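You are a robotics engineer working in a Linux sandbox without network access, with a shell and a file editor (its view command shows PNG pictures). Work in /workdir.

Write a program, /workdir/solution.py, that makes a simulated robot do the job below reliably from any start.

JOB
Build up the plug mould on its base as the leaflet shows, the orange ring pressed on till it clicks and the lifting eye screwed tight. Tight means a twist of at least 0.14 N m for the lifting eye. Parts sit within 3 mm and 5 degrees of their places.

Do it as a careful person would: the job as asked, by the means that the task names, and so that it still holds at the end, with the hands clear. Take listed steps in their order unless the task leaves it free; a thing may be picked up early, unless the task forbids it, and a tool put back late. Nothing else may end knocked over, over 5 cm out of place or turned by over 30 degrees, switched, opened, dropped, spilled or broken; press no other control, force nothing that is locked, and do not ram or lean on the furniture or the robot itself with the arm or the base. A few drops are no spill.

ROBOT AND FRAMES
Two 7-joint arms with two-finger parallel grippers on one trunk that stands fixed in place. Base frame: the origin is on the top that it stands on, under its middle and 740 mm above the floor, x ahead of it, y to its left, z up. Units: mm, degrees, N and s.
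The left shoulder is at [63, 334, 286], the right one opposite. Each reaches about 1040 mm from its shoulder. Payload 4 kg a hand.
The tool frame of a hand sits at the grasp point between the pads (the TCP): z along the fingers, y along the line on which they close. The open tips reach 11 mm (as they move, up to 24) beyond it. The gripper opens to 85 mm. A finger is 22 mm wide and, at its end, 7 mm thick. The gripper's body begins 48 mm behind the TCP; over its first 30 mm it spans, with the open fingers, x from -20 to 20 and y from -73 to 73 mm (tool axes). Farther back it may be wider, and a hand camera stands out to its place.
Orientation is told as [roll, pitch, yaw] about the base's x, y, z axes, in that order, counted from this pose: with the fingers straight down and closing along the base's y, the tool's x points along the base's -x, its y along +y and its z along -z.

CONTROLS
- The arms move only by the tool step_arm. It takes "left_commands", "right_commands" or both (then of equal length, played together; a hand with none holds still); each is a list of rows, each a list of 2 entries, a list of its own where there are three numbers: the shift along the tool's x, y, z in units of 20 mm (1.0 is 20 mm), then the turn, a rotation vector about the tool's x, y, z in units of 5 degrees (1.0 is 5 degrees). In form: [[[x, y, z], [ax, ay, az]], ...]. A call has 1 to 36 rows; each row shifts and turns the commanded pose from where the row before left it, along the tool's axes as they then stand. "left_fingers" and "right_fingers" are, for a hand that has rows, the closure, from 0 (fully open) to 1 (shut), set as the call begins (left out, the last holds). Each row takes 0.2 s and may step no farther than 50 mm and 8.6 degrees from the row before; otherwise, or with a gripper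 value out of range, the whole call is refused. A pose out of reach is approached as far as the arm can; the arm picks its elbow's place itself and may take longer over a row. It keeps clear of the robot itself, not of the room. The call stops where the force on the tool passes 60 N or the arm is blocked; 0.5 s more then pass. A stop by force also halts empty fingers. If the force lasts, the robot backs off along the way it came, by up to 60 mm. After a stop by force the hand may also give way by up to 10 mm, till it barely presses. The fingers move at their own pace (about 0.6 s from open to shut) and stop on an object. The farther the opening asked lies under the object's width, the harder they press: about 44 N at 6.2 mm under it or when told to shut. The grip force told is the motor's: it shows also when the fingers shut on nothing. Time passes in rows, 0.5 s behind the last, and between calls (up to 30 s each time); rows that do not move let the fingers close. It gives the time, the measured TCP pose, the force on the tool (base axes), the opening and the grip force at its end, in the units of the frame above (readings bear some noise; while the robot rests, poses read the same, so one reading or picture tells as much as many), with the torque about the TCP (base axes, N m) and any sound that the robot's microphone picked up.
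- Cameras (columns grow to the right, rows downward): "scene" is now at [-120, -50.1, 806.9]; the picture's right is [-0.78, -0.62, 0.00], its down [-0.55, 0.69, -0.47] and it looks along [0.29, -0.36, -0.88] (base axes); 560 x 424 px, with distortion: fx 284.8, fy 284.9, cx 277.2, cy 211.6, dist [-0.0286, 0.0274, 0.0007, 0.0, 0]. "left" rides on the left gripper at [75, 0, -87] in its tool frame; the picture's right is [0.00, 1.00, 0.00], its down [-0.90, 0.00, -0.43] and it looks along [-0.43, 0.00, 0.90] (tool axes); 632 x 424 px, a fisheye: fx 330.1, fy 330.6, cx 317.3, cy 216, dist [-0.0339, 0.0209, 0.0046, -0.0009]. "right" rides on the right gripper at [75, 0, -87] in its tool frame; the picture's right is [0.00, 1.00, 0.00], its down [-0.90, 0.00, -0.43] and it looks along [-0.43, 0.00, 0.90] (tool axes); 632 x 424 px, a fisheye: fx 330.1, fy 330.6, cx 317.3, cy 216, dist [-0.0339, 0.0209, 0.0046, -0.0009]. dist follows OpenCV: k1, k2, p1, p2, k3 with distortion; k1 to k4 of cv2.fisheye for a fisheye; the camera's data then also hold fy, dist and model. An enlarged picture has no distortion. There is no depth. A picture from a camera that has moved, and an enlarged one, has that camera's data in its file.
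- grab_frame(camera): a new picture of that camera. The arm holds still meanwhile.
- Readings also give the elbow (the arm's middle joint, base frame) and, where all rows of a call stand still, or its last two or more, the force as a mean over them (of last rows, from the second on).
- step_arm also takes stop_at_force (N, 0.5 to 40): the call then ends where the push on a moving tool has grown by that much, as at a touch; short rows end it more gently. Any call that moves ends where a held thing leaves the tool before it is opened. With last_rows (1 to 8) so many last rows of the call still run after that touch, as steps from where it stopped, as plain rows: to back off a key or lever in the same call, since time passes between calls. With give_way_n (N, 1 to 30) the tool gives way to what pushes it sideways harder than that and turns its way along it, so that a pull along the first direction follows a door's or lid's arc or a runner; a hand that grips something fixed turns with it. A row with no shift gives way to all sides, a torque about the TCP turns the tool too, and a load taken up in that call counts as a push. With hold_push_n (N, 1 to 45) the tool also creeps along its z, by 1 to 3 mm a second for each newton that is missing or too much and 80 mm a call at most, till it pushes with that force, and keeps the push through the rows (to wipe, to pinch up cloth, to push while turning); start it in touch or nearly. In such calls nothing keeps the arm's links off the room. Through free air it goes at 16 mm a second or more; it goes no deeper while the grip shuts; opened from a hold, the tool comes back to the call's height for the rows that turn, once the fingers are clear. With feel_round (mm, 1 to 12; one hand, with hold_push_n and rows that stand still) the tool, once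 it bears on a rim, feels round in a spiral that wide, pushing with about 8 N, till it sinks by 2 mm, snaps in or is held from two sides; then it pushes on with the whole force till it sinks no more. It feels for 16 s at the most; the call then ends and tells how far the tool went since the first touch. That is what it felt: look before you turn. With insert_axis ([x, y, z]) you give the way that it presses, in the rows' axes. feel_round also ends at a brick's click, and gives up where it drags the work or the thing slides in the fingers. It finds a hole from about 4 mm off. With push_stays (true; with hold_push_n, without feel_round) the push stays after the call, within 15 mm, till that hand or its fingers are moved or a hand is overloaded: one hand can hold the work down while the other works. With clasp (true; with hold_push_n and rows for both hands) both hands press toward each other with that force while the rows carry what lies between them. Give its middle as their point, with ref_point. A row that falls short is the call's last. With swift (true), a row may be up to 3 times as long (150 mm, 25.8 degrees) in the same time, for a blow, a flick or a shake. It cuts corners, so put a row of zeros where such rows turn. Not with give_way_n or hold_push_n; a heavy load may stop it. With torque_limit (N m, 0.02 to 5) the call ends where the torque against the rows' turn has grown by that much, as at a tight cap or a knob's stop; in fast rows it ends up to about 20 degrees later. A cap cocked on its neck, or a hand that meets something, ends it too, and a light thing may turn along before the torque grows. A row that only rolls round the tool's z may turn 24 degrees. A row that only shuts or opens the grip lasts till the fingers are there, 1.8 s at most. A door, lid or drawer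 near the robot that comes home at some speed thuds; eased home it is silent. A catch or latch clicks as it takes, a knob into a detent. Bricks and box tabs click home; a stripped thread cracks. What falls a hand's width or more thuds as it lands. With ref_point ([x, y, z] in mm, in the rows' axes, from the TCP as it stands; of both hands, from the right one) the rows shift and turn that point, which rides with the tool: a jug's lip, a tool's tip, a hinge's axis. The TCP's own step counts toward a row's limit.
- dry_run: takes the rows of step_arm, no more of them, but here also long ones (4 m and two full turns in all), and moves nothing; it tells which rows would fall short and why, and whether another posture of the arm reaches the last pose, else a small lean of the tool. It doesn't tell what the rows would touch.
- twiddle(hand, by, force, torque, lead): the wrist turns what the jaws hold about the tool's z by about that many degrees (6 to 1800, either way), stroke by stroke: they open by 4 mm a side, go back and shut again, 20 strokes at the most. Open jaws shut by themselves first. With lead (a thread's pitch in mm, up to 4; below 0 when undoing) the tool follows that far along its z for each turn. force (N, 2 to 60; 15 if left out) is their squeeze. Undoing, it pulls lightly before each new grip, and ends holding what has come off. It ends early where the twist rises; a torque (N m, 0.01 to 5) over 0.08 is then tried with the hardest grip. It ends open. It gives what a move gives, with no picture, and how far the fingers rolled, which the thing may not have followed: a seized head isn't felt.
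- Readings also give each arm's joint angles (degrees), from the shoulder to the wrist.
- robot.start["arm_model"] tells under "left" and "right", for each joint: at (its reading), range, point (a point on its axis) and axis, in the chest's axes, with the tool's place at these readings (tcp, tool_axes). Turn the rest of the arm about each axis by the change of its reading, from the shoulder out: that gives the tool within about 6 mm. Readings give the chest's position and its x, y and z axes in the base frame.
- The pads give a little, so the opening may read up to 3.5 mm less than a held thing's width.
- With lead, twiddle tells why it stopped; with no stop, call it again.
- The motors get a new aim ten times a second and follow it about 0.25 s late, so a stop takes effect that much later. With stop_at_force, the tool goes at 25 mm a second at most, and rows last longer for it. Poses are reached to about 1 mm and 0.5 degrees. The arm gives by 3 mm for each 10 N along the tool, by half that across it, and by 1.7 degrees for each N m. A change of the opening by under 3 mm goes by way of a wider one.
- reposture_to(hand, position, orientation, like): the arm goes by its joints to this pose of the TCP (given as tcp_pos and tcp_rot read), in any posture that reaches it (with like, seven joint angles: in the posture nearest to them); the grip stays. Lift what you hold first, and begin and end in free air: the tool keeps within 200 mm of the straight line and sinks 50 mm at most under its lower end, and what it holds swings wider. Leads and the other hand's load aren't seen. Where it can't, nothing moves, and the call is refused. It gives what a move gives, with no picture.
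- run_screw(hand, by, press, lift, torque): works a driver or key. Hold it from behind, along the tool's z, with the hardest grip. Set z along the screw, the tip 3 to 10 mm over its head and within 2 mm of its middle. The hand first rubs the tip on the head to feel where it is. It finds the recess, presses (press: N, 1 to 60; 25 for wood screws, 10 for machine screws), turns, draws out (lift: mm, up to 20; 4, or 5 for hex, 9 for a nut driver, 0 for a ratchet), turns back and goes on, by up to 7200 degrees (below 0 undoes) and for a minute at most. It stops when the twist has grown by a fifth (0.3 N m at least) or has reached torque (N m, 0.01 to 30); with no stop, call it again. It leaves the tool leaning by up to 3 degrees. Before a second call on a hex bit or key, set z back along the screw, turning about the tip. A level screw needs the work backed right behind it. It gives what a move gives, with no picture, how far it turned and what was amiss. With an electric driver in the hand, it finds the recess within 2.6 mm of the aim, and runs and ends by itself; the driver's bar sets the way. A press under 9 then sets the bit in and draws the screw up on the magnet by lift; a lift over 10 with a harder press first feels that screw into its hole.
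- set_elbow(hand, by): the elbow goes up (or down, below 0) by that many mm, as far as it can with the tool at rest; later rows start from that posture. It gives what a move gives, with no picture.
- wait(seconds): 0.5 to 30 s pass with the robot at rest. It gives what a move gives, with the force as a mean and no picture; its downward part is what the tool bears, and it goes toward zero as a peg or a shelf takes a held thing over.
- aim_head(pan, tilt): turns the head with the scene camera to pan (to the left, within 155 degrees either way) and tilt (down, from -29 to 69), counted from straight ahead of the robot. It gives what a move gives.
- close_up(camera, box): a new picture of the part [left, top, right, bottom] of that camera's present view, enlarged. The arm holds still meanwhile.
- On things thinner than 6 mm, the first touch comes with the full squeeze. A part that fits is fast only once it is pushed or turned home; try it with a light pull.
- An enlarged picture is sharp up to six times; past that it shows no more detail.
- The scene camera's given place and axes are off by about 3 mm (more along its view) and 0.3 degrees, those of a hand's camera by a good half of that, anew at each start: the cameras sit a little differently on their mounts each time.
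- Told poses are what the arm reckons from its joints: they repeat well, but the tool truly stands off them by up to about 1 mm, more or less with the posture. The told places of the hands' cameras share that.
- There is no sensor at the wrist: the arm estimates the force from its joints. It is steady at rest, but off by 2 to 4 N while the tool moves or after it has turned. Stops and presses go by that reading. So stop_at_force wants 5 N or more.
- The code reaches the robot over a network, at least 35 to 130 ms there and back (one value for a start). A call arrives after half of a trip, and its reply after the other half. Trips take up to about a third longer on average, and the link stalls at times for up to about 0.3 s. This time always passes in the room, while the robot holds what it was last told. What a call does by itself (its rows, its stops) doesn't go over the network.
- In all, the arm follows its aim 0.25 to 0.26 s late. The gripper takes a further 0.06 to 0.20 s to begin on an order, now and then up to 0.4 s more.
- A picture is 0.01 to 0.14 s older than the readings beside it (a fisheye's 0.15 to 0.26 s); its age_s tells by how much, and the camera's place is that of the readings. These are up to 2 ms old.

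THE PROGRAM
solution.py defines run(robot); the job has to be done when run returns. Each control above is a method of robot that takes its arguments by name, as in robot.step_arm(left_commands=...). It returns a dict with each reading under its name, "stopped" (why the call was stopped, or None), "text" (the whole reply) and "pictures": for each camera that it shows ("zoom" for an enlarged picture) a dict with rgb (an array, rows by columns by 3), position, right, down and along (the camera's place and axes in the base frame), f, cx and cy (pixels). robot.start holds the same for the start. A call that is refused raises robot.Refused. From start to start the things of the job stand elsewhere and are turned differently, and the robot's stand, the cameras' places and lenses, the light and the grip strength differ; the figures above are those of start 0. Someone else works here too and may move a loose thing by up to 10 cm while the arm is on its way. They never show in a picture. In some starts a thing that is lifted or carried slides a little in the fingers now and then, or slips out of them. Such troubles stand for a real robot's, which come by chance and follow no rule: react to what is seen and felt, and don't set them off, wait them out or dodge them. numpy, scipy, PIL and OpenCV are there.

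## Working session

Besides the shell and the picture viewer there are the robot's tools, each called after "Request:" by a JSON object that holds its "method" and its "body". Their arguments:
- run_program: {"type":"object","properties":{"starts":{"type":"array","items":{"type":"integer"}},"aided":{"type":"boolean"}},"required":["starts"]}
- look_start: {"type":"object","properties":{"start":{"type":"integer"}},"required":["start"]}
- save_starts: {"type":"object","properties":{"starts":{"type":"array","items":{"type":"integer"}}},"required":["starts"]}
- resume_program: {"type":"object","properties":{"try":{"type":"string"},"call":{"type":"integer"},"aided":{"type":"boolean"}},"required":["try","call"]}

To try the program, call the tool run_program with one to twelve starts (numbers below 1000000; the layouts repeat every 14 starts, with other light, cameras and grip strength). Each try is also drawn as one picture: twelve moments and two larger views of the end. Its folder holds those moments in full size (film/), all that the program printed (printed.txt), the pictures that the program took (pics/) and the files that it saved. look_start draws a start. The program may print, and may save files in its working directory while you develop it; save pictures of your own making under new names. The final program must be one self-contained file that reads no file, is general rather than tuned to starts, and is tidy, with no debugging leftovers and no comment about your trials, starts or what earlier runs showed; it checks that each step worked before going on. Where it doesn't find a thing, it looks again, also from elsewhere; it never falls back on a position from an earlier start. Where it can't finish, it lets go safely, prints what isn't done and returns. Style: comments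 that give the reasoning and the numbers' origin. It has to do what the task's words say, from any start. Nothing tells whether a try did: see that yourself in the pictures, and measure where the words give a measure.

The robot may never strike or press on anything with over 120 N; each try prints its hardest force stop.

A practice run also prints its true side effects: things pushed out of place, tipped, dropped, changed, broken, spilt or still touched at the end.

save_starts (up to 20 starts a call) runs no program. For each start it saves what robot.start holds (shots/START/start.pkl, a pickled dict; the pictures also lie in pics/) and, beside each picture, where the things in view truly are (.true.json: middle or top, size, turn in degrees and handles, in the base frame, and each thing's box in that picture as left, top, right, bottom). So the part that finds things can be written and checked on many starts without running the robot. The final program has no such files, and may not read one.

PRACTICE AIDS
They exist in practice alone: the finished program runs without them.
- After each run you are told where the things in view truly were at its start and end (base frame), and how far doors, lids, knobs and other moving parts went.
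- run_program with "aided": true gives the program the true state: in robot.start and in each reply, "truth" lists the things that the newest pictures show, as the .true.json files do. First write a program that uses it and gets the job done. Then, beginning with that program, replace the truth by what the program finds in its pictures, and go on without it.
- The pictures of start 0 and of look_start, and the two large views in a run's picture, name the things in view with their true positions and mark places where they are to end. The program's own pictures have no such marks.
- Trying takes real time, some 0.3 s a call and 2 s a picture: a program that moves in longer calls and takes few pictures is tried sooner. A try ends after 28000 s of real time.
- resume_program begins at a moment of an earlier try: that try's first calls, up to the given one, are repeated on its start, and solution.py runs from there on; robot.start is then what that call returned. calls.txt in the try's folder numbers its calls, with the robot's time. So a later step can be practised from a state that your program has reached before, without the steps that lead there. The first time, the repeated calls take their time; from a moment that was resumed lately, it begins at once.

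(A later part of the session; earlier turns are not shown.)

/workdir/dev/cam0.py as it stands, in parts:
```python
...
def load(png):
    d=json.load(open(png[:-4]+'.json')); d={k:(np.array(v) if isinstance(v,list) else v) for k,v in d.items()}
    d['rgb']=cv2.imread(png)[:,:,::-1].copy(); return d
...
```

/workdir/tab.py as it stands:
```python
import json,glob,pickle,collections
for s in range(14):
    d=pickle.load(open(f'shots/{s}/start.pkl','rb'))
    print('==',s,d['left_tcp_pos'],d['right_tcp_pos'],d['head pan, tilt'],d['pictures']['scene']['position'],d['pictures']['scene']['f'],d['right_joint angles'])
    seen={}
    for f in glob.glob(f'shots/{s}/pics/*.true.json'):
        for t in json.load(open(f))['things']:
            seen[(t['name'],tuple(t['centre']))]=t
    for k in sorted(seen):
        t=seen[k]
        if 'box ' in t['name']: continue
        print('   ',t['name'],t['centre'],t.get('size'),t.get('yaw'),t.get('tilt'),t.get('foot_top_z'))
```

```bash
cd /workdir; cat dev/lib0.py dev/cam0.py dev/geom.py dev/t_find.py; cat solution.py; python3 tab.py; cat shots/0/*.true.json 2>/dev/null | head -5; ls shots/0 shots/0/pics
```

```text
import numpy as np, cv2, pickle, time
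from scipy.spatial.transform import Rotation as Rot
R0=np.diag([-1.,1.,-1.])
def rot(r=0,p=0,y=0): return Rot.from_euler('xyz',[r,p,y],degrees=True).as_matrix()@R0
class Arm:
    def __init__(s,robot,hand='right'):
        s.robot=robot; s.h=hand; s.take(robot.start)
    def take(s,r):
        s.r=r; h=s.h
        s.p=np.array(r[h+'_tcp_pos'],float); s.R=rot(*r[h+'_tcp_rot']); s.f=np.array(r[h+'_contact_force']); s.gap=r[h+'_finger_gap']
        return r
    def rows(s,p,R,step=40,turn=8,n=None):
        rv=Rot.from_matrix(s.R.T@R).as_rotvec(degrees=True)
        n=n or max(1,int(np.ceil(max(np.linalg.norm(p-s.p)/step,np.linalg.norm(rv)/turn))))
        rows=[];Rc=s.R
        for i in range(n):
            rows.append([(Rc.T@(p-s.p)/n/20).tolist(),(rv/n/5).tolist()])
            Rc=Rc@Rot.from_rotvec(rv/n,degrees=True).as_matrix()
        return rows
    def go(s,p,R=None,fingers=None,step=40,turn=8,n=None,**k):
        R=s.R if R is None else R
        rows=s.rows(np.array(p,float),R,step,turn,n)
        for i in range(0,len(rows),36):
            a={s.h+'_commands':rows[i:i+36]}
            if fingers is not None: a[s.h+'_fingers']=fingers
            r=s.take(s.robot.step_arm(**a,**k))
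            if r['stopped']: break
        print('go',np.round(p,1),'->',s.p,r[s.h+'_tcp_rot'],'f',s.f,'gap',s.gap,r['stopped'],r[s.h+'_joint angles'],'t',r['t'])
        return r
import numpy as np, cv2, json
def load(png):
    d=json.load(open(png[:-4]+'.json')); d={k:(np.array(v) if isinstance(v,list) else v) for k,v in d.items()}
    d['rgb']=cv2.imread(png)[:,:,::-1].copy(); return d
def proj(p,X):
    Q=(np.asarray(X,float)-p['position'])@np.stack([p['right'],p['down'],p['along']],1)
    z=np.maximum(Q[...,2],1e-3); x=Q[...,0]/z; y=Q[...,1]/z
    m=p.get('model')
    if m=='fisheye':
        r=np.maximum(np.hypot(x,y),1e-9); t=np.arctan(r); k=p['dist']; t2=t*t
        s=t*(1+t2*(k[0]+t2*(k[1]+t2*(k[2]+t2*k[3]))))/r; x=x*s; y=y*s
    elif m=='radial':
        k=p['dist']; r2=x*x+y*y; s=1+r2*(k[0]+r2*(k[1]+r2*k[4]))
        x,y=x*s+2*k[2]*x*y+k[3]*(r2+2*x*x),y*s+k[2]*(r2+2*y*y)+2*k[3]*x*y
    return np.stack([p['f']*x+p['cx'],p.get('fy',p['f'])*y+p['cy']],-1)
def ortho(p,x0,x1,y0,y1,z=0,res=1.):
    xs=np.arange(x0,x1,res); ys=np.arange(y0,y1,res)
    X=np.stack(np.broadcast_arrays(xs[:,None],ys[None,:],z),-1)
    uv=proj(p,X).astype(np.float32)
    return cv2.remap(p['rgb'],uv[...,0],uv[...,1],cv2.INTER_CUBIC)
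import pickle,sys
for f in ('10_head','20_shape','30_view'): exec(open(f'/workdir/src/{f}.py').read())
def draw(view,items,fn=None,k=1):
    im=cv2.resize(view.rgb.astype(np.uint8),None,fx=k,fy=k,interpolation=cv2.INTER_CUBIC)
    for sh,T in items:
        _,P,uv,n,w=view.edges(sh,T)
        for (u,v) in uv: cv2.circle(im,(int(((u+.5)*k-.5)*16),int(((v+.5)*k-.5)*16)),10,(0,255,0),-1,cv2.LINE_AA,4)
    return im
def solve(p,sig,build,views,sched,free=None):
    """p dict; build(p)->(shape,[T per view]) ; views list"""
    keys=[k for k in p if (free is None or k in free or k[0]=='_')]; p=dict(p); p0=dict(p)
    for reach in sched:
        sh,Ts=build(p); C=[]
        for v,T in zip(views,Ts):
            v.lens=np.array([p.get('_f',0),p.get('_k',0),p.get('_cx',0),p.get('_cy',0)]); idx,P,uv,n,w=v.edges(sh,T); s=v.scale(T[:3,3]); off,cl=v.crossings(uv,n,2.5*reach*s)
            C.append((idx,uv,n,w,off,cl,s))
        def pred(p):
            sh,Ts=build(p); out=[]
            for v,T,c in zip(views,Ts,C):
                M=inverse(v.camera())@T; P=sh.outline(inverse(M)[:3,3])[0][c[0]]
                v.lens=np.array([p.get('_f',0),p.get('_k',0),p.get('_cx',0),p.get('_cy',0)]); out.append(((v.pixels(apply(M,P))-c[1])*c[2]).sum(1)/c[6])
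            return np.concatenate(out)
        off=np.vstack([c[4]/c[6] for c in C]); cl=np.vstack([c[5] for c in C]); w=np.concatenate([c[3] for c in C])
        z0=pred(p); J=np.stack([(pred({**p,k:p[k]+1e-7})-z0)/1e-7 for k in keys],1); d=np.zeros(len(keys))
        pr=np.array([1/sig.get(k.rstrip('0123456789'),3)**2 for k in keys]); dev=np.array([p[k]-p0[k] for k in keys])
        for it in range(12):
            r=off-(J@d)[:,None]; g=cl*np.exp(-.5*(r/reach)**2); W=g/(g.sum(1,keepdims=True)+.15)*w[:,None]
            H=J.T@(J*W.sum(1)[:,None])/0.3**2+np.diag(pr); d+=np.linalg.solve(H,J.T@(W*r).sum(1)/0.3**2-pr*(dev+d))
        for k,x in zip(keys,d): p[k]+=x
    print('support %.2f rms %.3f'%(W.sum()/w.sum(),np.sqrt((W*r*r).sum()/W.sum())))
    return p
def search(view,sh,T,rng,ang,step=1.5):
    _,P,uv,n,w=view.edges(sh,T); s=view.scale(T[:3,3]); F=view.slopes(step*s*.6)[0]; best=(-9,)
    g=np.arange(-rng,rng+.1,step); D=np.array([(a,b,0) for a in g for b in g]); c=np.stack([n[:,0]**2-n[:,1]**2,2*n[:,0]*n[:,1]],1)*w[:,None]
    for a in np.arange(-ang,ang+.1,1.5):
        T2=T@flat(0,0,0,a); sc=(sample(F,view.project(apply(T2,P)[None]+D[:,None]))*c).sum((1,2))/w.sum(); i=sc.argmax()
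        if sc[i]>best[0]: best=(sc[i],shifted(T2,D[i]))
    return best

_pix=View.pixels
def pix(self,local):
    uv=_pix(self,local); L=getattr(self,'lens',None)
    if L is None: return uv
    xy=(uv-self.centre)/self.focal; r2=(xy**2).sum(-1,keepdims=True)
    return (xy*(1+L[0]/100+L[1]/100*r2)+L[2:]/100*(1+r2*0))*self.focal+self.centre
View.pixels=pix
def tool(d,h='right'): return pose(d[h+'_tcp_pos'],Rotation.from_euler('xyz',d[h+'_tcp_rot'],degrees=True).as_matrix()@np.diag([-1,1,-1]))
NOM=pose([75,0,-87],np.array([[0,1,0],[-.9026,0,-.4305],[-.4305,0,.9026]]).T)
import pickle,time,json,glob
for f in ('10_head','20_shape','25_parts','30_view','35_fit'): exec(open(f'/workdir/src/{f}.py').read())
for s in (0,5,6,10):
    log=pickle.load(open(f'runs/007_start{s}/log.pkl','rb'))
    tr=[t for f in glob.glob(f'shots/{s}/pics/*.true.json') for t in json.load(open(f))['things']]
    for kind,period in (('base',360),('holder',360),('ejector plate',360),('core plate',360),('cavity plate',360),('spacer block',180),('core insert',0),('locating ring',0)):
        t0=time.time(); out=[]
        for p,_ in log:
            v=View(p)
            for T in scan(v,SHAPES[kind],flat(0,0),period,3):
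                T,sc=fit(v,SHAPES[kind],T,(10,10,1.5,.2,.2,10 if period else .01),widths=(2.5,1.5,1,.7))
                ok=[t for t in tr if t['name']==kind and norm(np.array(t['centre'][:2])-T[:2,3])<8]
                out.append((round(sc,2),'*' if ok else '',T[:2,3].round().astype(int).tolist(),round(yaw_of(T))))
        out.sort(reverse=True)
        print(s,kind,'%.1fs'%(time.time()-t0),' '.join('%.2f%s%s%d'%(a,b,str(c).replace(' ',''),d) for a,b,c,d in out[:5]))
import numpy as np, cv2, pickle, time
from scipy.spatial.transform import Rotation as Rot
R0=np.diag([-1.,1.,-1.])
def rot(r=0,p=0,y=0): return Rot.from_euler('xyz',[r,p,y],degrees=True).as_matrix()@R0
class Arm:
    def __init__(s,robot,hand='right'):
        s.robot=robot; s.h=hand; s.take(robot.start)
    def take(s,r):
        s.r=r; h=s.h
        s.p=np.array(r[h+'_tcp_pos'],float); s.R=rot(*r[h+'_tcp_rot']); s.f=np.array(r[h+'_contact_force']); s.gap=r[h+'_finger_gap']
        return r
    def rows(s,p,R,step=40,turn=8,n=None):
        rv=Rot.from_matrix(s.R.T@R).as_rotvec(degrees=True)
        n=n or max(1,int(np.ceil(max(np.linalg.norm(p-s.p)/step,np.linalg.norm(rv)/turn))))
        rows=[];Rc=s.R
        for i in range(n):
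            rows.append([(Rc.T@(p-s.p)/n/20).tolist(),(rv/n/5).tolist()])
            Rc=Rc@Rot.from_rotvec(rv/n,degrees=True).as_matrix()
        return rows
    def go(s,p,R=None,fingers=None,step=40,turn=8,n=None,**k):
        R=s.R if R is None else R
        rows=s.rows(np.array(p,float),R,step,turn,n)
        for i in range(0,len(rows),36):
            a={s.h+'_commands':rows[i:i+36]}
            if fingers is not None: a[s.h+'_fingers']=fingers
            r=s.take(s.robot.step_arm(**a,**k))
            if r['stopped']: break
        print('go',np.round(p,1),'->',s.p,r[s.h+'_tcp_rot'],'f',s.f,'gap',s.gap,r['stopped'],r[s.h+'_joint angles'],'t',r['t'])
        return r
"""Builds up the plug mould on its base, in the order of the leaflet.

Every part is found by fitting its edges to pictures of the hand cameras. For each
part an arm and a lean of the gripper are planned that reach both the part and its
place. The part is measured again in the fingers, lowered onto its place by feel,
and then looked at. Units are mm, degrees and N; poses are 4 x 4 matrices.
"""
import itertools

import cv2
import numpy as np
from scipy.spatial.transform import Rotation


# ---------------------------------------------------------------- poses

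def pose(xyz=(0, 0, 0), rot=None):
    T = np.eye(4)
    T[:3, 3] = xyz
    if rot is not None:
        T[:3, :3] = rot
    return T


def turn(vector):
    """Rotation matrix of a rotation vector in degrees."""
    return cv2.Rodrigues(np.radians(np.asarray(vector, float)))[0]


def turn_of(R):
    return Rotation.from_matrix(R[:3, :3]).as_rotvec(degrees=True)


def flat(x, y, z=0.0, yaw=0.0):
    """An upright pose."""
    return pose((x, y, z), turn((0, 0, yaw)))


def shifted(T, by):
    out = T.copy()
    out[:3, 3] += by
    return out


def raised(T, by):
    return shifted(T, (0, 0, by))


def inverse(T):
    return pose(-T[:3, :3].T @ T[:3, 3], T[:3, :3].T)


def apply(T, points):
    return np.asarray(points, float) @ T[:3, :3].T + T[:3, 3]


def yaw_of(T):
    return np.degrees(np.arctan2(T[1, 0], T[0, 0]))


def tilt_of(T):
    return np.degrees(np.arccos(np.clip(T[2, 2], -1, 1)))


def wrap(angle, period=360):
    return (angle + period / 2) % period - period / 2


def norm(v):
    return np.linalg.norm(v, axis=-1)


def unit(v):
    v = np.asarray(v, float)
    return v / np.maximum(norm(v), 1e-9)[..., None]


def apart(A, B):
    """Distance and angle between two poses."""
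    return norm(A[:3, 3] - B[:3, 3]), norm(turn_of(A[:3, :3].T @ B[:3, :3]))


def between(A, B, share):
    step = turn_of(A[:3, :3].T @ B[:3, :3])
    return pose(A[:3, 3] + share * (B[:3, 3] - A[:3, 3]), A[:3, :3] @ turn(share * step))


# ---------------------------------------------------------------- the arms' reach

def about(axis, angles):
    """Rotation matrices about y (axis 1) or z (axis 2) for an array of angles."""
    vectors = np.zeros((np.size(angles), 3))
    vectors[:, axis] = np.ravel(angles)
    return Rotation.from_rotvec(vectors, degrees=True).as_matrix()


def three_angles(R):
    """a, b, c with R = Rz(a) Ry(b) Rz(c)."""
    return np.degrees([np.arctan2(R[:, 1, 2], R[:, 0, 2]), np.arccos(np.clip(R[:, 2, 2], -1, 1)),
                       np.arctan2(R[:, 2, 1], -R[:, 2, 0])])


def other_branch(angles, where):
    return np.where(where, [wrap(angles[0] + 180), -angles[1], wrap(angles[2] + 180)], angles)


class Linkage:
    """An arm as a ball shoulder, a hinge elbow and a ball wrist. That leaves out side
    offsets of some 20 mm, which the margins of the plans cover."""

    def __init__(self, model, chest):
        points = apply(chest, model["point"])
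        self.shoulder = np.append(points[0, :2], points[1, 2])
        self.upper, self.fore = norm(points[3] - points[1]), norm(points[5] - points[3])
        self.hand = norm(apply(chest, model["tcp"]) - points[5])
        self.sign = -np.sign(model["axis"][0][2])  # the arms are mirror images

    def solve(self, tools, swivel):
        """Joint angles, elbows and wrists for tool poses; swivel turns the elbow out of
        the upright plane through shoulder and wrist. Also the shoulder-wrist distance."""
        wrist = tools[:, :3, 3] - self.hand * tools[:, :3, 2]
        span = norm(wrist - self.shoulder)
        out = unit(wrist - self.shoulder)
        up = unit((0, 0, 1) - out * out[:, 2:])
        angle = np.radians(np.broadcast_to(swivel, len(tools)))[:, None]
        bulge = np.cos(angle) * up + np.sin(angle) * np.cross(out, up)
        run = (self.upper ** 2 - self.fore ** 2 + span ** 2) / (2 * span)
        rise = np.sqrt(np.maximum(self.upper ** 2 - run ** 2, 1))
        elbow = self.shoulder + run[:, None] * out + rise[:, None] * bulge
        upper, fore = unit(elbow - self.shoulder), unit(wrist - elbow)
        hinge = unit(np.cross(upper, fore))
        frame = np.stack([np.cross(hinge, upper), hinge, upper], 2)
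        bend = np.degrees(np.arccos(np.clip((upper * fore).sum(1), -1, 1)))
        first = three_angles(frame)
        first = other_branch(first, np.abs(first[2]) > 90)
        last = three_angles((frame @ about(1, bend)).transpose(0, 2, 1)
                            @ tools[:, :3, :3] @ about(2, 180))
        s = self.sign
        joints = np.stack([-s * first[0], first[1], s * first[2], bend,
                           s * last[0], last[1], s * last[2]], 1)
        return joints, elbow, wrist, span


def run(robot):
    a=Arm(robot); b=Arm(robot,'left'); log=[]
    L={h:Linkage(robot.start['arm_model'][h],pose(robot.start['chest position'])) for h in ('left','right')}
    def rep(a,p,rpy,sw=0):
        q=L[a.h].solve(pose(p,rot(*rpy))[None],sw)[0][0]
        try:
            r=a.take(robot.reposture_to(hand=a.h,position=list(p),orientation=list(rpy),like=q.round(1).tolist()))
            print('rep',a.h,p,rpy,q.round(0),r[a.h+'_joint angles'],r[a.h+'_tcp_pos'],r[a.h+'_tcp_rot'],r['t'],r['stopped'],[l for l in r['text'].split('\n') if not l.startswith(('left_','right_','chest','head','t:'))])
        except robot.Refused as e: print('refused',p,rpy,e)
    def snap(name,c,box=None):
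        p=robot.close_up(camera=c,box=box)['pictures']['zoom'] if box else robot.grab_frame(camera=c)['pictures'][c]
        log.append((name,p,{k:v for k,v in a.take(robot.wait(seconds=.5)).items() if k not in('pictures','text')}))
    Z=[[0,0,0],[0,0,0]]
    rep(b,[420,0,200],[0,0,90])
    rep(a,[420,-350,320],[0,-64.6,90])
    robot.wait(seconds=.5)
    snap('open','right',[200,90,440,330])
    robot.step_arm(left_commands=[Z],left_fingers=0.82); snap('shut','right',[200,90,440,330])
    rep(b,[420,0,200],[0,0,180]); robot.wait(seconds=.5); snap('side','right',[200,90,440,330])
    rep(b,[450,300,300],[0,0,90])
    rep(a,[380,-50,300],[0,-50,170]); robot.wait(seconds=.5); snap('trunk','right')
    rep(a,[400,-450,200],[0,0,90])
    for c in (0,0.32,0.6,0.86):
        robot.step_arm(right_commands=[Z],right_fingers=c); snap('fing','right',[160,120,480,424])
    rep(a,[222,-401,120],[0,-20,90])
    rep(a,[222,-401,120],[0,20,270])
    rep(a,[300,-700,300],[0,0,45])
    rep(b,[111,-237,110],[0,20,120])
    rep(b,[207,-439,150],[0,20,100])
    pickle.dump(log,open('log.pkl','wb'))
== 0 [459.6, -3.8, 370.7] [424.0, -463.0, 282.5] [-51.4, 62.2] [-120.   -50.1  806.9] 284.8 [27.0, 18.5, 63.1, 98.6, -17.3, 73.4, -140.1]
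    cavity plate [68.0, -572.0, 11.0] [156.0, 58.0, 22.0] 111.0 0 [0.0, 22.0]
    core insert [224.0, -222.0, 11.0] [24.0, 24.0, 22.0] 118.0 0 [0.0, 22.0]
    core insert [371.0, -280.0, 11.0] [24.0, 24.0, 22.0] 109.0 0 [0.0, 22.0]
    core plate [211.0, -620.0, 9.0] [156.0, 58.0, 18.0] 102.0 0 [0.0, 18.0]
< truncated lines 320-364 >
...351.1] [-33.1, 66.2] [-110.5  -32.2  802.4] 250.5 [-29.8, 21.4, 18.1, 72.5, -6.4, 87.1, -132.8]
    baffle nut [252.0, -790.0, 87.0] [32.0, 32.0, 18.0] 90.0 0 [78.0, 96.0]
    cavity plate [136.0, -568.0, 11.0] [156.0, 58.0, 22.0] 124.0 0 [0.0, 22.0]
    core insert [300.0, -172.0, 11.0] [24.0, 24.0, 22.0] 90.0 0 [0.0, 22.0]
    core insert [323.0, -106.0, 11.0] [24.0, 24.0, 22.0] 86.0 0 [0.0, 22.0]
    core plate [320.0, -594.0, 9.0] [156.0, 58.0, 18.0] 97.0 0 [0.0, 18.0]
    ejector plate [421.0, -574.0, 32.0] [100.0, 52.0, 63.0] 101.0 0 [0.0, 63.0]
    filter bowl [252.0, -790.0, 88.0] [55.0, 55.0, 88.0] 90.0 0 [44.0, 132.0]
    guide pillar [208.0, -140.0, 21.0] [12.0, 12.0, 34.0] 115.0 0 [4.0, 38.0]
    guide pillar [233.0, -194.0, 21.0] [12.0, 12.0, 34.0] 115.0 0 [4.0, 38.0]
    lifting eye [129.0, -110.0, 33.0] [35.0, 19.0, 51.0] 115.0 0 [7.0, 58.0]
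    locating ring [429.0, -115.0, 6.0] [42.0, 42.0, 11.0] -66.0 0 [0.0, 11.0]
    return spring [154.0, -165.0, 29.0] [15.0, 15.0, 22.0] 115.0 0 [18.0, 40.0]
    return spring [179.0, -219.0, 29.0] [15.0, 15.0, 22.0] 115.0 0 [18.0, 40.0]
    spacer block [369.0, -255.0, 17.0] [24.0, 58.0, 34.0] 100.0 0 [0.0, 34.0]
    spacer block [373.0, -196.0, 17.0] [24.0, 58.0, 34.0] 76.0 0 [0.0, 34.0]
    sprue bush [183.0, -85.0, 21.0] [22.0, 22.0, 34.0] 115.0 0 [4.0, 38.0]
== 4 [537.4, -79.5, 285.2] [456.8, -514.4, 307.5] [-41.4, 61.0] [-110.8  -43.3  808.2] 235.5 [2.8, 20.3, 40.1, 85.6, -13.1, 78.8, -141.9]
    cavity plate [51.0, -572.0, 11.0] [156.0, 58.0, 22.0] 79.0 0 [0.0, 22.0]
    core insert [239.0, -195.0, 11.0] [24.0, 24.0, 22.0] 81.0 0 [0.0, 22.0]
    core insert [323.0, -305.0, 11.0] [24.0, 24.0, 22.0] 79.0 0 [0.0, 22.0]
    core plate [235.0, -644.0, 9.0] [156.0, 58.0, 18.0] 92.0 0 [0.0, 18.0]
    ejector plate [345.0, -599.0, 32.0] [100.0, 52.0, 63.0] 95.0 0 [0.0, 63.0]
    guide pillar [170.0, -166.0, 21.0] [12.0, 12.0, 34.0] 97.0 0 [4.0, 38.0]
    guide pillar [177.0, -226.0, 21.0] [12.0, 12.0, 34.0] 97.0 0 [4.0, 38.0]
    lifting eye [104.0, -114.0, 33.0] [35.0, 19.0, 51.0] 97.0 0 [7.0, 58.0]
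    locating ring [328.0, -119.0, 6.0] [42.0, 42.0, 11.0] -69.0 0 [0.0, 11.0]
    return spring [110.0, -173.0, 29.0] [15.0, 15.0, 22.0] 97.0 0 [18.0, 40.0]
    return spring [117.0, -233.0, 29.0] [15.0, 15.0, 22.0] 97.0 0 [18.0, 40.0]
    spacer block [324.0, -183.0, 17.0] [24.0, 58.0, 34.0] 90.0 0 [0.0, 34.0]
    spacer block [390.0, -293.0, 17.0] [24.0, 58.0, 34.0] 61.0 0 [0.0, 34.0]
    spare coil [297.0, 49.0, 14.0] [36.0, 44.0, 28.0] 98.0 0 [0.0, 28.0]
    sprue bush [163.0, -107.0, 21.0] [22.0, 22.0, 34.0] 97.0 0 [4.0, 38.0]
== 5 [459.4, -17.2, 370.7] [400.0, -471.8, 342.0] [-25.1, 64.3] [-104.3  -26.1  804.6] 268.4 [18.0, 9.3, 48.9, 92.7, -7.2, 81.2, -148.3]
    cavity plate [175.0, -468.0, 11.0] [156.0, 58.0, 22.0] 128.0 0 [0.0, 22.0]
    core insert [253.0, -133.0, 11.0] [24.0, 24.0, 22.0] 74.0 0 [0.0, 22.0]
    core insert [366.0, -150.0, 11.0] [24.0, 24.0, 22.0] 61.0 0 [0.0, 22.0]
    core plate [306.0, -634.0, 9.0] [156.0, 58.0, 18.0] 90.0 0 [0.0, 18.0]
    ejector plate [377.0, -485.0, 32.0] [100.0, 52.0, 63.0] 100.0 0 [0.0, 63.0]
    filter bowl [252.0, -790.0, 88.0] [55.0, 55.0, 88.0] 90.0 0 [44.0, 132.0]
    guide pillar [141.0, -143.0, 21.0] [12.0, 12.0, 34.0] 99.0 0 [4.0, 38.0]
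    guide pillar [150.0, -202.0, 21.0] [12.0, 12.0, 34.0] 99.0 0 [4.0, 38.0]
    lifting eye [72.0, -93.0, 33.0] [35.0, 19.0, 51.0] 99.0 0 [7.0, 58.0]
    locating ring [440.0, -130.0, 6.0] [42.0, 42.0, 11.0] -57.0 0 [0.0, 11.0]
    return spring [82.0, -153.0, 29.0] [15.0, 15.0, 22.0] 99.0 0 [18.0, 40.0]
    return spring [91.0, -212.0, 29.0] [15.0, 15.0, 22.0] 99.0 0 [18.0, 40.0]
    spacer block [333.0, -233.0, 17.0] [24.0, 58.0, 34.0] 76.0 0 [0.0, 34.0]
    spacer block [396.0, -62.0, 17.0] [24.0, 58.0, 34.0] 83.0 0 [0.0, 34.0]
    spare coil [347.0, 99.0, 14.0] [36.0, 44.0, 28.0] 98.0 0 [0.0, 28.0]
    sprue bush [131.0, -84.0, 21.0] [22.0, 22.0, 34.0] 99.0 0 [4.0, 38.0]
== 6 [451.8, -86.2, 263.9] [399.7, -441.2, 368.0] [-31.1, 58.9] [-101.8  -35.2  810.7] 274.3 [41.1, 10.1, 71.7, 90.6, -9.6, 86.1, -149.0]
    cavity plate [570.0, -631.0, 11.0] [156.0, 58.0, 22.0] 153.0 0 [0.0, 22.0]
    core insert [354.0, -184.0, 11.0] [24.0, 24.0, 22.0] 144.0 0 [0.0, 22.0]
    core insert [356.0, -260.0, 11.0] [24.0, 24.0, 22.0] 131.0 0 [0.0, 22.0]
    core plate [695.0, -543.0, 9.0] [156.0, 58.0, 18.0] 108.0 0 [0.0, 18.0]
    ejector plate [742.0, -332.0, 32.0] [100.0, 52.0, 63.0] 132.0 0 [0.0, 63.0]
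    guide pillar [331.0, -355.0, 21.0] [12.0, 12.0, 34.0] 124.0 0 [4.0, 38.0]
    guide pillar [365.0, -405.0, 21.0] [12.0, 12.0, 34.0] 124.0 0 [4.0, 38.0]
    leaflet [225.0, -590.0, 133.0] [420.0, 193.0, 265.0] 137.0 0 [0.0, 265.0]
    lifting eye [248.0, -340.0, 33.0] [35.0, 19.0, 51.0] 124.0 0 [7.0, 58.0]
    locating ring [287.0, -69.0, 6.0] [42.0, 42.0, 11.0] -31.0 0 [0.0, 11.0]
    return spring [282.0, -389.0, 29.0] [15.0, 15.0, 22.0] 124.0 0 [18.0, 40.0]
    return spring [316.0, -439.0, 29.0] [15.0, 15.0, 22.0] 124.0 0 [18.0, 40.0]
    spacer block [439.0, -104.0, 17.0] [24.0, 58.0, 34.0] 134.0 0 [0.0, 34.0]
    spacer block [489.0, -213.0, 17.0] [24.0, 58.0, 34.0] 111.0 0 [0.0, 34.0]
    spare coil [246.0, 33.0, 14.0] [36.0, 44.0, 28.0] 143.0 0 [0.0, 28.0]
    sprue bush [298.0, -306.0, 21.0] [22.0, 22.0, 34.0] 124.0 0 [4.0, 38.0]
== 7 [453.5, -76.1, 370.4] [416.9, -518.0, 328.0] [-39.0, 59.6] [-107.8  -42.2  809.9] 214.7 [7.5, 15.4, 46.9, 89.0, -11.3, 80.4, -139.8]
    cavity plate [70.0, -586.0, 11.0] [156.0, 58.0, 22.0] 77.0 0 [0.0, 22.0]
    core insert [171.0, -211.0, 11.0] [24.0, 24.0, 22.0] 112.0 0 [0.0, 22.0]
    core insert [183.0, -260.0, 11.0] [24.0, 24.0, 22.0] 69.0 0 [0.0, 22.0]
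    core plate [242.0, -641.0, 9.0] [156.0, 58.0, 18.0] 122.0 0 [0.0, 18.0]
    ejector plate [384.0, -618.0, 32.0] [100.0, 52.0, 63.0] 104.0 0 [0.0, 63.0]
    guide pillar [84.0, -246.0, 21.0] [12.0, 12.0, 34.0] 89.0 0 [4.0, 38.0]
    guide pillar [85.0, -186.0, 21.0] [12.0, 12.0, 34.0] 89.0 0 [4.0, 38.0]
    lifting eye [26.0, -125.0, 33.0] [35.0, 19.0, 51.0] 89.0 0 [7.0, 58.0]
    locating ring [297.0, -109.0, 6.0] [42.0, 42.0, 11.0] -80.0 0 [0.0, 11.0]
    return spring [24.0, -245.0, 29.0] [15.0, 15.0, 22.0] 89.0 0 [18.0, 40.0]
    return spring [25.0, -185.0, 29.0] [15.0, 15.0, 22.0] 89.0 0 [18.0, 40.0]
    spacer block [365.0, -199.0, 17.0] [24.0, 58.0, 34.0] 55.0 0 [0.0, 34.0]
    spacer block [386.0, -342.0, 17.0] [24.0, 58.0, 34.0] 111.0 0 [0.0, 34.0]
    spare coil [297.0, 49.0, 14.0] [36.0, 44.0, 28.0] 98.0 0 [0.0, 28.0]
    sprue bush [86.0, -126.0, 21.0] [22.0, 22.0, 34.0] 89.0 0 [4.0, 38.0]
== 8 [454.9, -68.9, 370.7] [355.0, -515.9, 368.8] [-33.0, 58.5] [-102.7  -37.3  811.1] 293.4 [-12.9, 4.5, 21.6, 90.7, -1.7, 85.1, -145.2]
    baffle nut [202.0, -740.0, 87.0] [32.0, 32.0, 18.0] 90.0 0 [78.0, 96.0]
    cavity plate [117.0, -478.0, 11.0] [156.0, 58.0, 22.0] 75.0 0 [0.0, 22.0]
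    core insert [285.0, -132.0, 11.0] [24.0, 24.0, 22.0] 88.0 0 [0.0, 22.0]
    core insert [289.0, -80.0, 11.0] [24.0, 24.0, 22.0] 54.0 0 [0.0, 22.0]
    core plate [249.0, -573.0, 9.0] [156.0, 58.0, 18.0] 110.0 0 [0.0, 18.0]
    ejector plate [357.0, -478.0, 32.0] [100.0, 52.0, 63.0] 95.0 0 [0.0, 63.0]
    filter bowl [202.0, -740.0, 88.0] [55.0, 55.0, 88.0] 90.0 0 [44.0, 132.0]
    guide pillar [136.0, -233.0, 21.0] [12.0, 12.0, 34.0] 80.0 0 [4.0, 38.0]
    guide pillar [146.0, -174.0, 21.0] [12.0, 12.0, 34.0] 80.0 0 [4.0, 38.0]
    lifting eye [98.0, -105.0, 33.0] [35.0, 19.0, 51.0] 80.0 0 [7.0, 58.0]
    locating ring [162.0, -24.0, 6.0] [42.0, 42.0, 11.0] -86.0 0 [0.0, 11.0]
    return spring [77.0, -223.0, 29.0] [15.0, 15.0, 22.0] 80.0 0 [18.0, 40.0]
    return spring [87.0, -164.0, 29.0] [15.0, 15.0, 22.0] 80.0 0 [18.0, 40.0]
    spacer block [353.0, -33.0, 17.0] [24.0, 58.0, 34.0] 109.0 0 [0.0, 34.0]
    spacer block [355.0, -235.0, 17.0] [24.0, 58.0, 34.0] 107.0 0 [0.0, 34.0]
    sprue bush [157.0, -115.0, 21.0] [22.0, 22.0, 34.0] 80.0 0 [4.0, 38.0]
== 9 [453.9, -69.1, 370.4] [436.7, -450.0, 305.8] [-19.6, 51.5] [-88.8 -25.4 819.9] 253.7 [29.5, 19.1, 64.6, 93.9, -17.6, 78.1, -142.4]
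    cavity plate [563.0, -575.0, 11.0] [156.0, 58.0, 22.0] 128.0 0 [0.0, 22.0]
    core insert [349.0, -168.0, 11.0] [24.0, 24.0, 22.0] 100.0 0 [0.0, 22.0]
    core insert [422.0, -178.0, 11.0] [24.0, 24.0, 22.0] 126.0 0 [0.0, 22.0]
    core plate [657.0, -507.0, 9.0] [156.0, 58.0, 18.0] 128.0 0 [0.0, 18.0]
    ejector plate [726.0, -422.0, 32.0] [100.0, 52.0, 63.0] 143.0 0 [0.0, 63.0]
    guide pillar [347.0, -330.0, 21.0] [12.0, 12.0, 34.0] 149.0 0 [4.0, 38.0]
    guide pillar [399.0, -360.0, 21.0] [12.0, 12.0, 34.0] 149.0 0 [4.0, 38.0]
    leaflet [254.0, -609.0, 133.0] [420.0, 193.0, 265.0] 137.0 0 [0.0, 265.0]
    lifting eye [265.0, -351.0, 33.0] [35.0, 19.0, 51.0] 149.0 0 [7.0, 58.0]
    locating ring [397.0, -20.0, 6.0] [42.0, 42.0, 11.0] -27.0 0 [0.0, 11.0]
    pin holder [332.0, -356.0, 14.0] [170.0, 104.0, 28.0] 149.0 0 [0.0, 28.0]
    return spring [317.0, -381.0, 29.0] [15.0, 15.0, 22.0] 149.0 0 [18.0, 40.0]
    return spring [368.0, -412.0, 29.0] [15.0, 15.0, 22.0] 149.0 0 [18.0, 40.0]
    spacer block [475.0, -120.0, 17.0] [24.0, 58.0, 34.0] 140.0 0 [0.0, 34.0]
    spacer block [547.0, -137.0, 17.0] [24.0, 58.0, 34.0] 173.0 0 [0.0, 34.0]
    sprue bush [296.0, -299.0, 21.0] [22.0, 22.0, 34.0] 149.0 0 [4.0, 38.0]
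== 10 [455.1, -66.4, 370.2] [411.4, -629.5, 297.8] [-37.0, 57.2] [-104.3  -42.   812.7] 241.0 [-32.9, 21.7, 11.4, 81.3, -4.2, 77.5, -135.6]
    baffle nut [252.0, -690.0, 87.0] [32.0, 32.0, 18.0] 90.0 0 [78.0, 96.0]
    cavity plate [182.0, -373.0, 11.0] [156.0, 58.0, 22.0] 95.0 0 [0.0, 22.0]
    core insert [299.0, -71.0, 11.0] [24.0, 24.0, 22.0] 80.0 0 [0.0, 22.0]
    core insert [419.0, -120.0, 11.0] [24.0, 24.0, 22.0] 74.0 0 [0.0, 22.0]
    core plate [332.0, -485.0, 9.0] [156.0, 58.0, 18.0] 91.0 0 [0.0, 18.0]
    ejector plate [418.0, -489.0, 32.0] [100.0, 52.0, 63.0] 90.0 0 [0.0, 63.0]
    filter bowl [252.0, -690.0, 88.0] [55.0, 55.0, 88.0] 90.0 0 [44.0, 132.0]
    guide pillar [173.0, -64.0, 21.0] [12.0, 12.0, 34.0] 114.0 0 [4.0, 38.0]
    guide pillar [197.0, -119.0, 21.0] [12.0, 12.0, 34.0] 114.0 0 [4.0, 38.0]
    lifting eye [94.0, -33.0, 33.0] [35.0, 19.0, 51.0] 114.0 0 [7.0, 58.0]
    locating ring [391.0, 75.0, 6.0] [42.0, 42.0, 11.0] -88.0 0 [0.0, 11.0]
    return spring [118.0, -88.0, 29.0] [15.0, 15.0, 22.0] 114.0 0 [18.0, 40.0]
    return spring [142.0, -143.0, 29.0] [15.0, 15.0, 22.0] 114.0 0 [18.0, 40.0]
    spacer block [371.0, -176.0, 17.0] [24.0, 58.0, 34.0] 117.0 0 [0.0, 34.0]
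    spacer block [406.0, -9.0, 17.0] [24.0, 58.0, 34.0] 60.0 0 [0.0, 34.0]
    sprue bush [149.0, -9.0, 21.0] [22.0, 22.0, 34.0] 114.0 0 [4.0, 38.0]
== 11 [453.5, -76.0, 370.7] [424.2, -601.3, 338.3] [-42.7, 60.1] [-111.1  -45.1  809.3] 220.7 [-18.4, 20.4, 27.5, 77.4, -9.2, 84.3, -134.6]
    cavity plate [28.0, -579.0, 11.0] [156.0, 58.0, 22.0] 101.0 0 [0.0, 22.0]
    core insert [183.0, -235.0, 11.0] [24.0, 24.0, 22.0] 66.0 0 [0.0, 22.0]
    core insert [331.0, -345.0, 11.0] [24.0, 24.0, 22.0] 54.0 0 [0.0, 22.0]
    core plate [278.0, -614.0, 9.0] [156.0, 58.0, 18.0] 91.0 0 [0.0, 18.0]
    ejector plate [381.0, -613.0, 32.0] [100.0, 52.0, 63.0] 80.0 0 [0.0, 63.0]
    filter bowl [202.0, -840.0, 88.0] [55.0, 55.0, 88.0] 90.0 0 [44.0, 132.0]
    guide pillar [125.0, -242.0, 21.0] [12.0, 12.0, 34.0] 90.0 0 [4.0, 38.0]
    guide pillar [125.0, -182.0, 21.0] [12.0, 12.0, 34.0] 90.0 0 [4.0, 38.0]
    lifting eye [65.0, -122.0, 33.0] [35.0, 19.0, 51.0] 90.0 0 [7.0, 58.0]
    locating ring [203.0, -52.0, 6.0] [42.0, 42.0, 11.0] -130.0 0 [0.0, 11.0]
    return spring [65.0, -242.0, 29.0] [15.0, 15.0, 22.0] 90.0 0 [18.0, 40.0]
    return spring [65.0, -182.0, 29.0] [15.0, 15.0, 22.0] 90.0 0 [18.0, 40.0]
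    spacer block [350.0, -281.0, 17.0] [24.0, 58.0, 34.0] 56.0 0 [0.0, 34.0]
    spacer block [367.0, -178.0, 17.0] [24.0, 58.0, 34.0] 73.0 0 [0.0, 34.0]
    spare coil [297.0, 49.0, 14.0] [36.0, 44.0, 28.0] 98.0 0 [0.0, 28.0]
    sprue bush [125.0, -122.0, 21.0] [22.0, 22.0, 34.0] 90.0 0 [4.0, 38.0]
== 12 [542.7, -23.8, 279.8] [426.1, -460.2, 368.5] [-31.3, 55.3] [-98.7 -37.3 815. ] 285.6 [28.1, 15.1, 63.7, 85.3, -13.5, 87.9, -144.7]
    cavity plate [77.0, -521.0, 11.0] [156.0, 58.0, 22.0] 91.0 0 [0.0, 22.0]
    core insert [260.0, -168.0, 11.0] [24.0, 24.0, 22.0] 95.0 0 [0.0, 22.0]
    core insert [293.0, -232.0, 11.0] [24.0, 24.0, 22.0] 95.0 0 [0.0, 22.0]
    core plate [244.0, -630.0, 9.0] [156.0, 58.0, 18.0] 84.0 0 [0.0, 18.0]
    ejector plate [368.0, -673.0, 32.0] [100.0, 52.0, 63.0] 108.0 0 [0.0, 63.0]
    guide pillar [191.0, -194.0, 21.0] [12.0, 12.0, 34.0] 89.0 0 [4.0, 38.0]
    guide pillar [192.0, -134.0, 21.0] [12.0, 12.0, 34.0] 89.0 0 [4.0, 38.0]
    lifting eye [133.0, -73.0, 33.0] [35.0, 19.0, 51.0] 89.0 0 [7.0, 58.0]
    locating ring [348.0, -89.0, 6.0] [42.0, 42.0, 11.0] -116.0 0 [0.0, 11.0]
    return spring [131.0, -193.0, 29.0] [15.0, 15.0, 22.0] 89.0 0 [18.0, 40.0]
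    return spring [132.0, -133.0, 29.0] [15.0, 15.0, 22.0] 89.0 0 [18.0, 40.0]
    spacer block [359.0, -177.0, 17.0] [24.0, 58.0, 34.0] 59.0 0 [0.0, 34.0]
    spacer block [386.0, -324.0, 17.0] [24.0, 58.0, 34.0] 65.0 0 [0.0, 34.0]
    spare coil [297.0, 49.0, 14.0] [36.0, 44.0, 28.0] 98.0 0 [0.0, 28.0]
    sprue bush [193.0, -74.0, 21.0] [22.0, 22.0, 34.0] 89.0 0 [4.0, 38.0]
== 13 [458.4, -32.0, 370.5] [498.4, -572.6, 277.7] [-33.4, 62.9] [-107.2  -34.9  806.1] 247.6 [-7.7, 29.9, 36.1, 76.6, -17.4, 79.0, -136.6]
    baffle nut [202.0, -740.0, 87.0] [32.0, 32.0, 18.0] 90.0 0 [78.0, 96.0]
    cavity plate [51.0, -530.0, 11.0] [156.0, 58.0, 22.0] 54.0 0 [0.0, 22.0]
    core insert [212.0, -48.0, 11.0] [24.0, 24.0, 22.0] 100.0 0 [0.0, 22.0]
    core insert [225.0, -122.0, 11.0] [24.0, 24.0, 22.0] 70.0 0 [0.0, 22.0]
    core plate [191.0, -547.0, 9.0] [156.0, 58.0, 18.0] 78.0 0 [0.0, 18.0]
    ejector plate [319.0, -565.0, 32.0] [100.0, 52.0, 63.0] 91.0 0 [0.0, 63.0]
    filter bowl [202.0, -740.0, 88.0] [55.0, 55.0, 88.0] 90.0 0 [44.0, 132.0]
    guide pillar [129.0, -213.0, 21.0] [12.0, 12.0, 34.0] 83.0 0 [4.0, 38.0]
    guide pillar [136.0, -153.0, 21.0] [12.0, 12.0, 34.0] 83.0 0 [4.0, 38.0]
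    lifting eye [83.0, -87.0, 33.0] [35.0, 19.0, 51.0] 83.0 0 [7.0, 58.0]
    locating ring [129.0, 22.0, 6.0] [42.0, 42.0, 11.0] -109.0 0 [0.0, 11.0]
    return spring [69.0, -206.0, 29.0] [15.0, 15.0, 22.0] 83.0 0 [18.0, 40.0]
    return spring [76.0, -146.0, 29.0] [15.0, 15.0, 22.0] 83.0 0 [18.0, 40.0]
    spacer block [330.0, -150.0, 17.0] [24.0, 58.0, 34.0] 66.0 0 [0.0, 34.0]
    spacer block [350.0, -8.0, 17.0] [24.0, 58.0, 34.0] 75.0 0 [0.0, 34.0]
    sprue bush [143.0, -94.0, 21.0] [22.0, 22.0, 34.0] 83.0 0 [4.0, 38.0]
shots/0:
pics
start.pkl

shots/0/pics:
000_left.json
000_left.png
000_left.true.json
000_right.json
000_right.png
000_right.true.json
000_scene.json
000_scene.png
000_scene.true.json
```

View /workdir/start0/pics/000_scene.png

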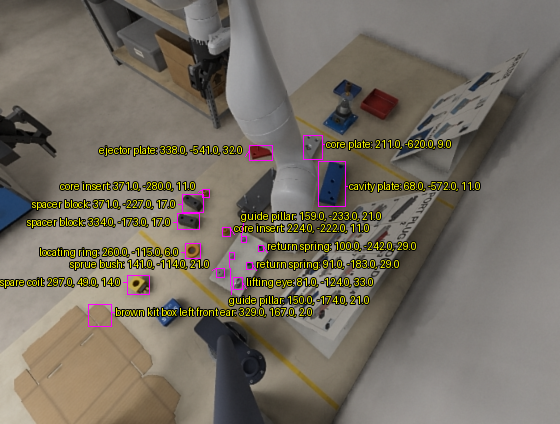

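```bash
cd /workdir; cat > /tmp/a.py <<'E'
import pickle,numpy as np,cv2
log=pickle.load(open('runs/007_start0/log.pkl','rb'))
a=np.hstack([p['rgb'] for p,_ in log])
log=pickle.load(open('runs/008_start9/log.pkl','rb'))
b=np.hstack([cv2.resize(log[i][1]['rgb'],(316,316),interpolation=cv2.INTER_AREA) for i in (0,25,26,27)])
c=np.hstack([cv2.resize(log[i][1]['rgb'],(316,316),interpolation=cv2.INTER_AREA) for i in (29,30,31,19)])
cv2.imwrite('pics/recall.png',np.vstack([a,b,c])[:,:,::-1])
E
python3 /tmp/a.py; cat shots/0/pics/000_scene.true.json | python3 -c "
import json,sys
d=json.load(sys.stdin); print(d.keys()); print(d['things'][0])"
```

```text
dict_keys(['time_s', 'things'])
{'name': 'ejector plate', 'centre': [338.0, -541.0, 32.0], 'size': [100.0, 52.0, 63.0], 'yaw': 55.0, 'tilt': 0, 'foot_top_z': [0.0, 63.0], 'box': [249, 145, 272, 160]}
```

View /workdir/pics/recall.png

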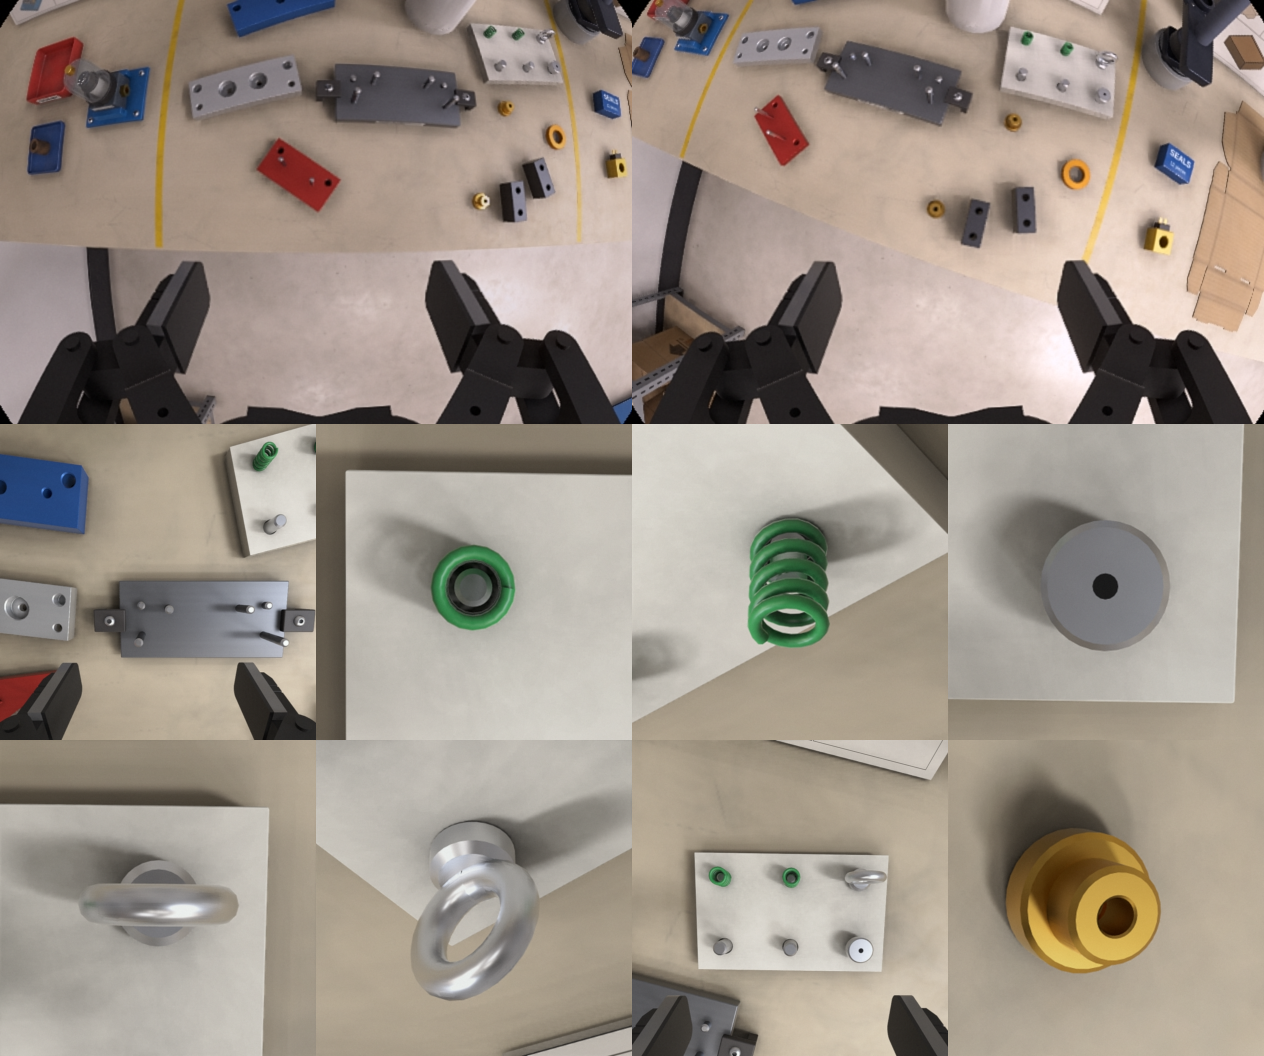

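```bash
cd /workdir; cat > /tmp/a.py <<'E'
import pickle,numpy as np,cv2
log=pickle.load(open('runs/009_start1/log.pkl','rb'))
g=lambda a:(255*(a/255.)**.6).astype(np.uint8)
print([ (n,p['rgb'].shape,r['right_finger_gap']) for n,p,r in log])
def pad(a): 
    o=np.zeros((632,632,3),np.uint8); o[:a.shape[0],:a.shape[1]]=a; return o
a=np.hstack([pad(g(log[i][1]['rgb'])) for i in (4,6)])
b=np.hstack([pad(log[i][1]['rgb']) for i in (0,1)])
cv2.imwrite('pics/recall.png',np.vstack([a,b])[:,:,::-1])
s=pickle.load(open('shots/0/start.pkl','rb'))
for h in ('left','right'):
    m=s['arm_model'][h]
    for k in m: print(h,k,np.round(m[k],2).tolist())
for i in range(14):
    s=pickle.load(open(f'shots/{i}/start.pkl','rb')); print(i,np.round(s['arm_model']['right']['point'][0],0),np.round(s['arm_model']['left']['point'][0],0),s['chest position'],s['right_finger_gap'],s['left_finger_gap'])
E
python3 /tmp/a.py; cat runs/009_start1/printed.txt | cut -c1-260
```

```text
[('open', (632, 632, 3), 85.2), ('shut', (632, 632, 3), 85.2), ('side', (632, 632, 3), 85.2), ('trunk', (424, 632, 3), 85.2), ('fing', (632, 632, 3), 85.2), ('fing', (632, 632, 3), 58.0), ('fing', (632, 632, 3), 34.0), ('fing', (632, 632, 3), 12.0)]
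left at [39.66, 29.55, -0.12, 55.28, 0.05, 95.14, 140.28]
left range [[-175.0, 175.0], [-126.0, 126.0], [-175.0, 175.0], [2.0, 145.0], [-175.0, 175.0], [-117.0, 117.0], [-175.0, 175.0]]
left point [[60.0, 330.0, -128.3], [63.4, 334.1, 0.0], [147.4, 272.8, 183.0], [223.2, 201.7, 366.1], [378.7, 64.0, 384.8], [459.7, -3.6, 394.4], [459.6, -3.8, 226.9]]
left axis [[0.0, 0.0, -1.0], [0.64, 0.77, 0.0], [0.38, -0.31, 0.87], [0.64, 0.77, -0.0], [0.77, -0.64, 0.09], [0.64, 0.77, -0.0], [0.0, -0.0, -1.0]]
rep left [420, 0, 200] [0, 0, 90] [43. 30.  0. 87. -0. 63. 47.] [42.3, 29.8, -0.1, 86.9, 0.2, 63.6, 47.8] [420.0, -0.2, 200.7] [0.1, -0.2, 89.7] 5.2 None []
rep right [420, -350, 320] [0, -64.6, 90] [-40.  31.  -0.  96. -45. 101. -38.] [-39.9, 31.3, 0.1, 96.4, -45.1, 101.3, -38.1] [419.7, -349.6, 320.6] [-0.2, -64.6, 90.1] 11.0 None []
rep left [420, 0, 200] [0, 0, 180] [ 43.  30.   0.  87.  -0.  63. -43.] [42.2, 29.5, -0.2, 87.4, 0.0, 62.9, -42.2] [420.0, -0.4, 200.0] [0.2, 0.1, 179.9] 21.0 None []
rep left [450, 300, 300] [0, 0, 90] [ 4. 12. -0. 94.  0. 74. 86.] [1.6, 12.4, -3.1, 93.8, 0.6, 73.9, 85.1] [450.4, 300.1, 299.9] [0.1, 0.1, 90.1] 30.4 None []
rep right [380, -50, 300] [0, -50, 170] [ 23.  45.  -0.  60. -28. 117. -36.] [22.7, 45.5, -1.3, 59.8, -27.5, 116.5, -36.9] [379.8, -49.8, 300.1] [0.0, -50.1, 170.0] 34.0 None []
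rep right [400, -450, 200] [0, 0, 90] [-19.  15.   0. 111.  -0.  54. -71.] [-17.7, 14.5, 2.7, 111.3, -1.1, 54.3, -68.8] [399.6, -450.1, 199.7] [0.0, -0.3, 90.2] 40.1 None []
rep right [222, -401, 120] [0, -20, 90] [-47.  14.   0. 140. -20.  43. -26.] [-46.5, 13.9, 1.5, 140.3, -20.3, 42.6, -24.9] [221.7, -400.9, 120.1] [-0.2, -19.8, 90.1] 51.8 None []
rep right [222, -401, 120] [0, 20, 270] [-47.  14.   0. 140. -20.  43. 154.] [-49.6, 14.1, -2.2, 140.1, -19.1, 42.3, 153.0] [221.7, -401.1, 119.9] [-0.2, 19.8, -90.4] 61.6 None []
rep right [300, -700, 300] [0, 0, 45] [-57.  19.   0.  85.  -0.  76. -78.] [-56.3, 18.8, 1.4, 84.9, -0.5, 76.2, -77.5] [300.1, -700.4, 300.3] [-0.1, 0.0, 44.8] 74.0 None []
rep left [111, -237, 110] [0, 20, 120] [ 90.  37.   0.  98.  21.  29. -47.] [90.7, 36.9, 1.0, 97.9, 19.1, 29.1, -45.3] [110.8, -237.1, 109.8] [0.0, 19.9, 119.9] 81.4 None []
rep left [207, -439, 150] [0, 20, 100] [79. 61.  0. 39. -0. 61.  1.] [78.7, 60.8, -0.8, 38.3, 0.2, 60.9, 0.9] [207.0, -439.2, 149.9] [0.1, 19.9, 100.1] 85.3 None []Traceback (most recent call last):
  File "/tmp/a.py", line 13, in <module>
    for k in m: print(h,k,np.round(m[k],2).tolist())
                          ~~~~~~~~^^^^^^^^
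    return _wrapfunc(a, 'round', decimals=decimals, out=out)
    return _wrapit(obj, method, *args, **kwds)
    result = getattr(arr, method)(*args, **kwds)
numpy._core._exceptions._UFuncOutputCastingError: Cannot cast ufunc 'multiply' output from dtype('float64') to dtype('bool') with casting rule 'same_kind'
```

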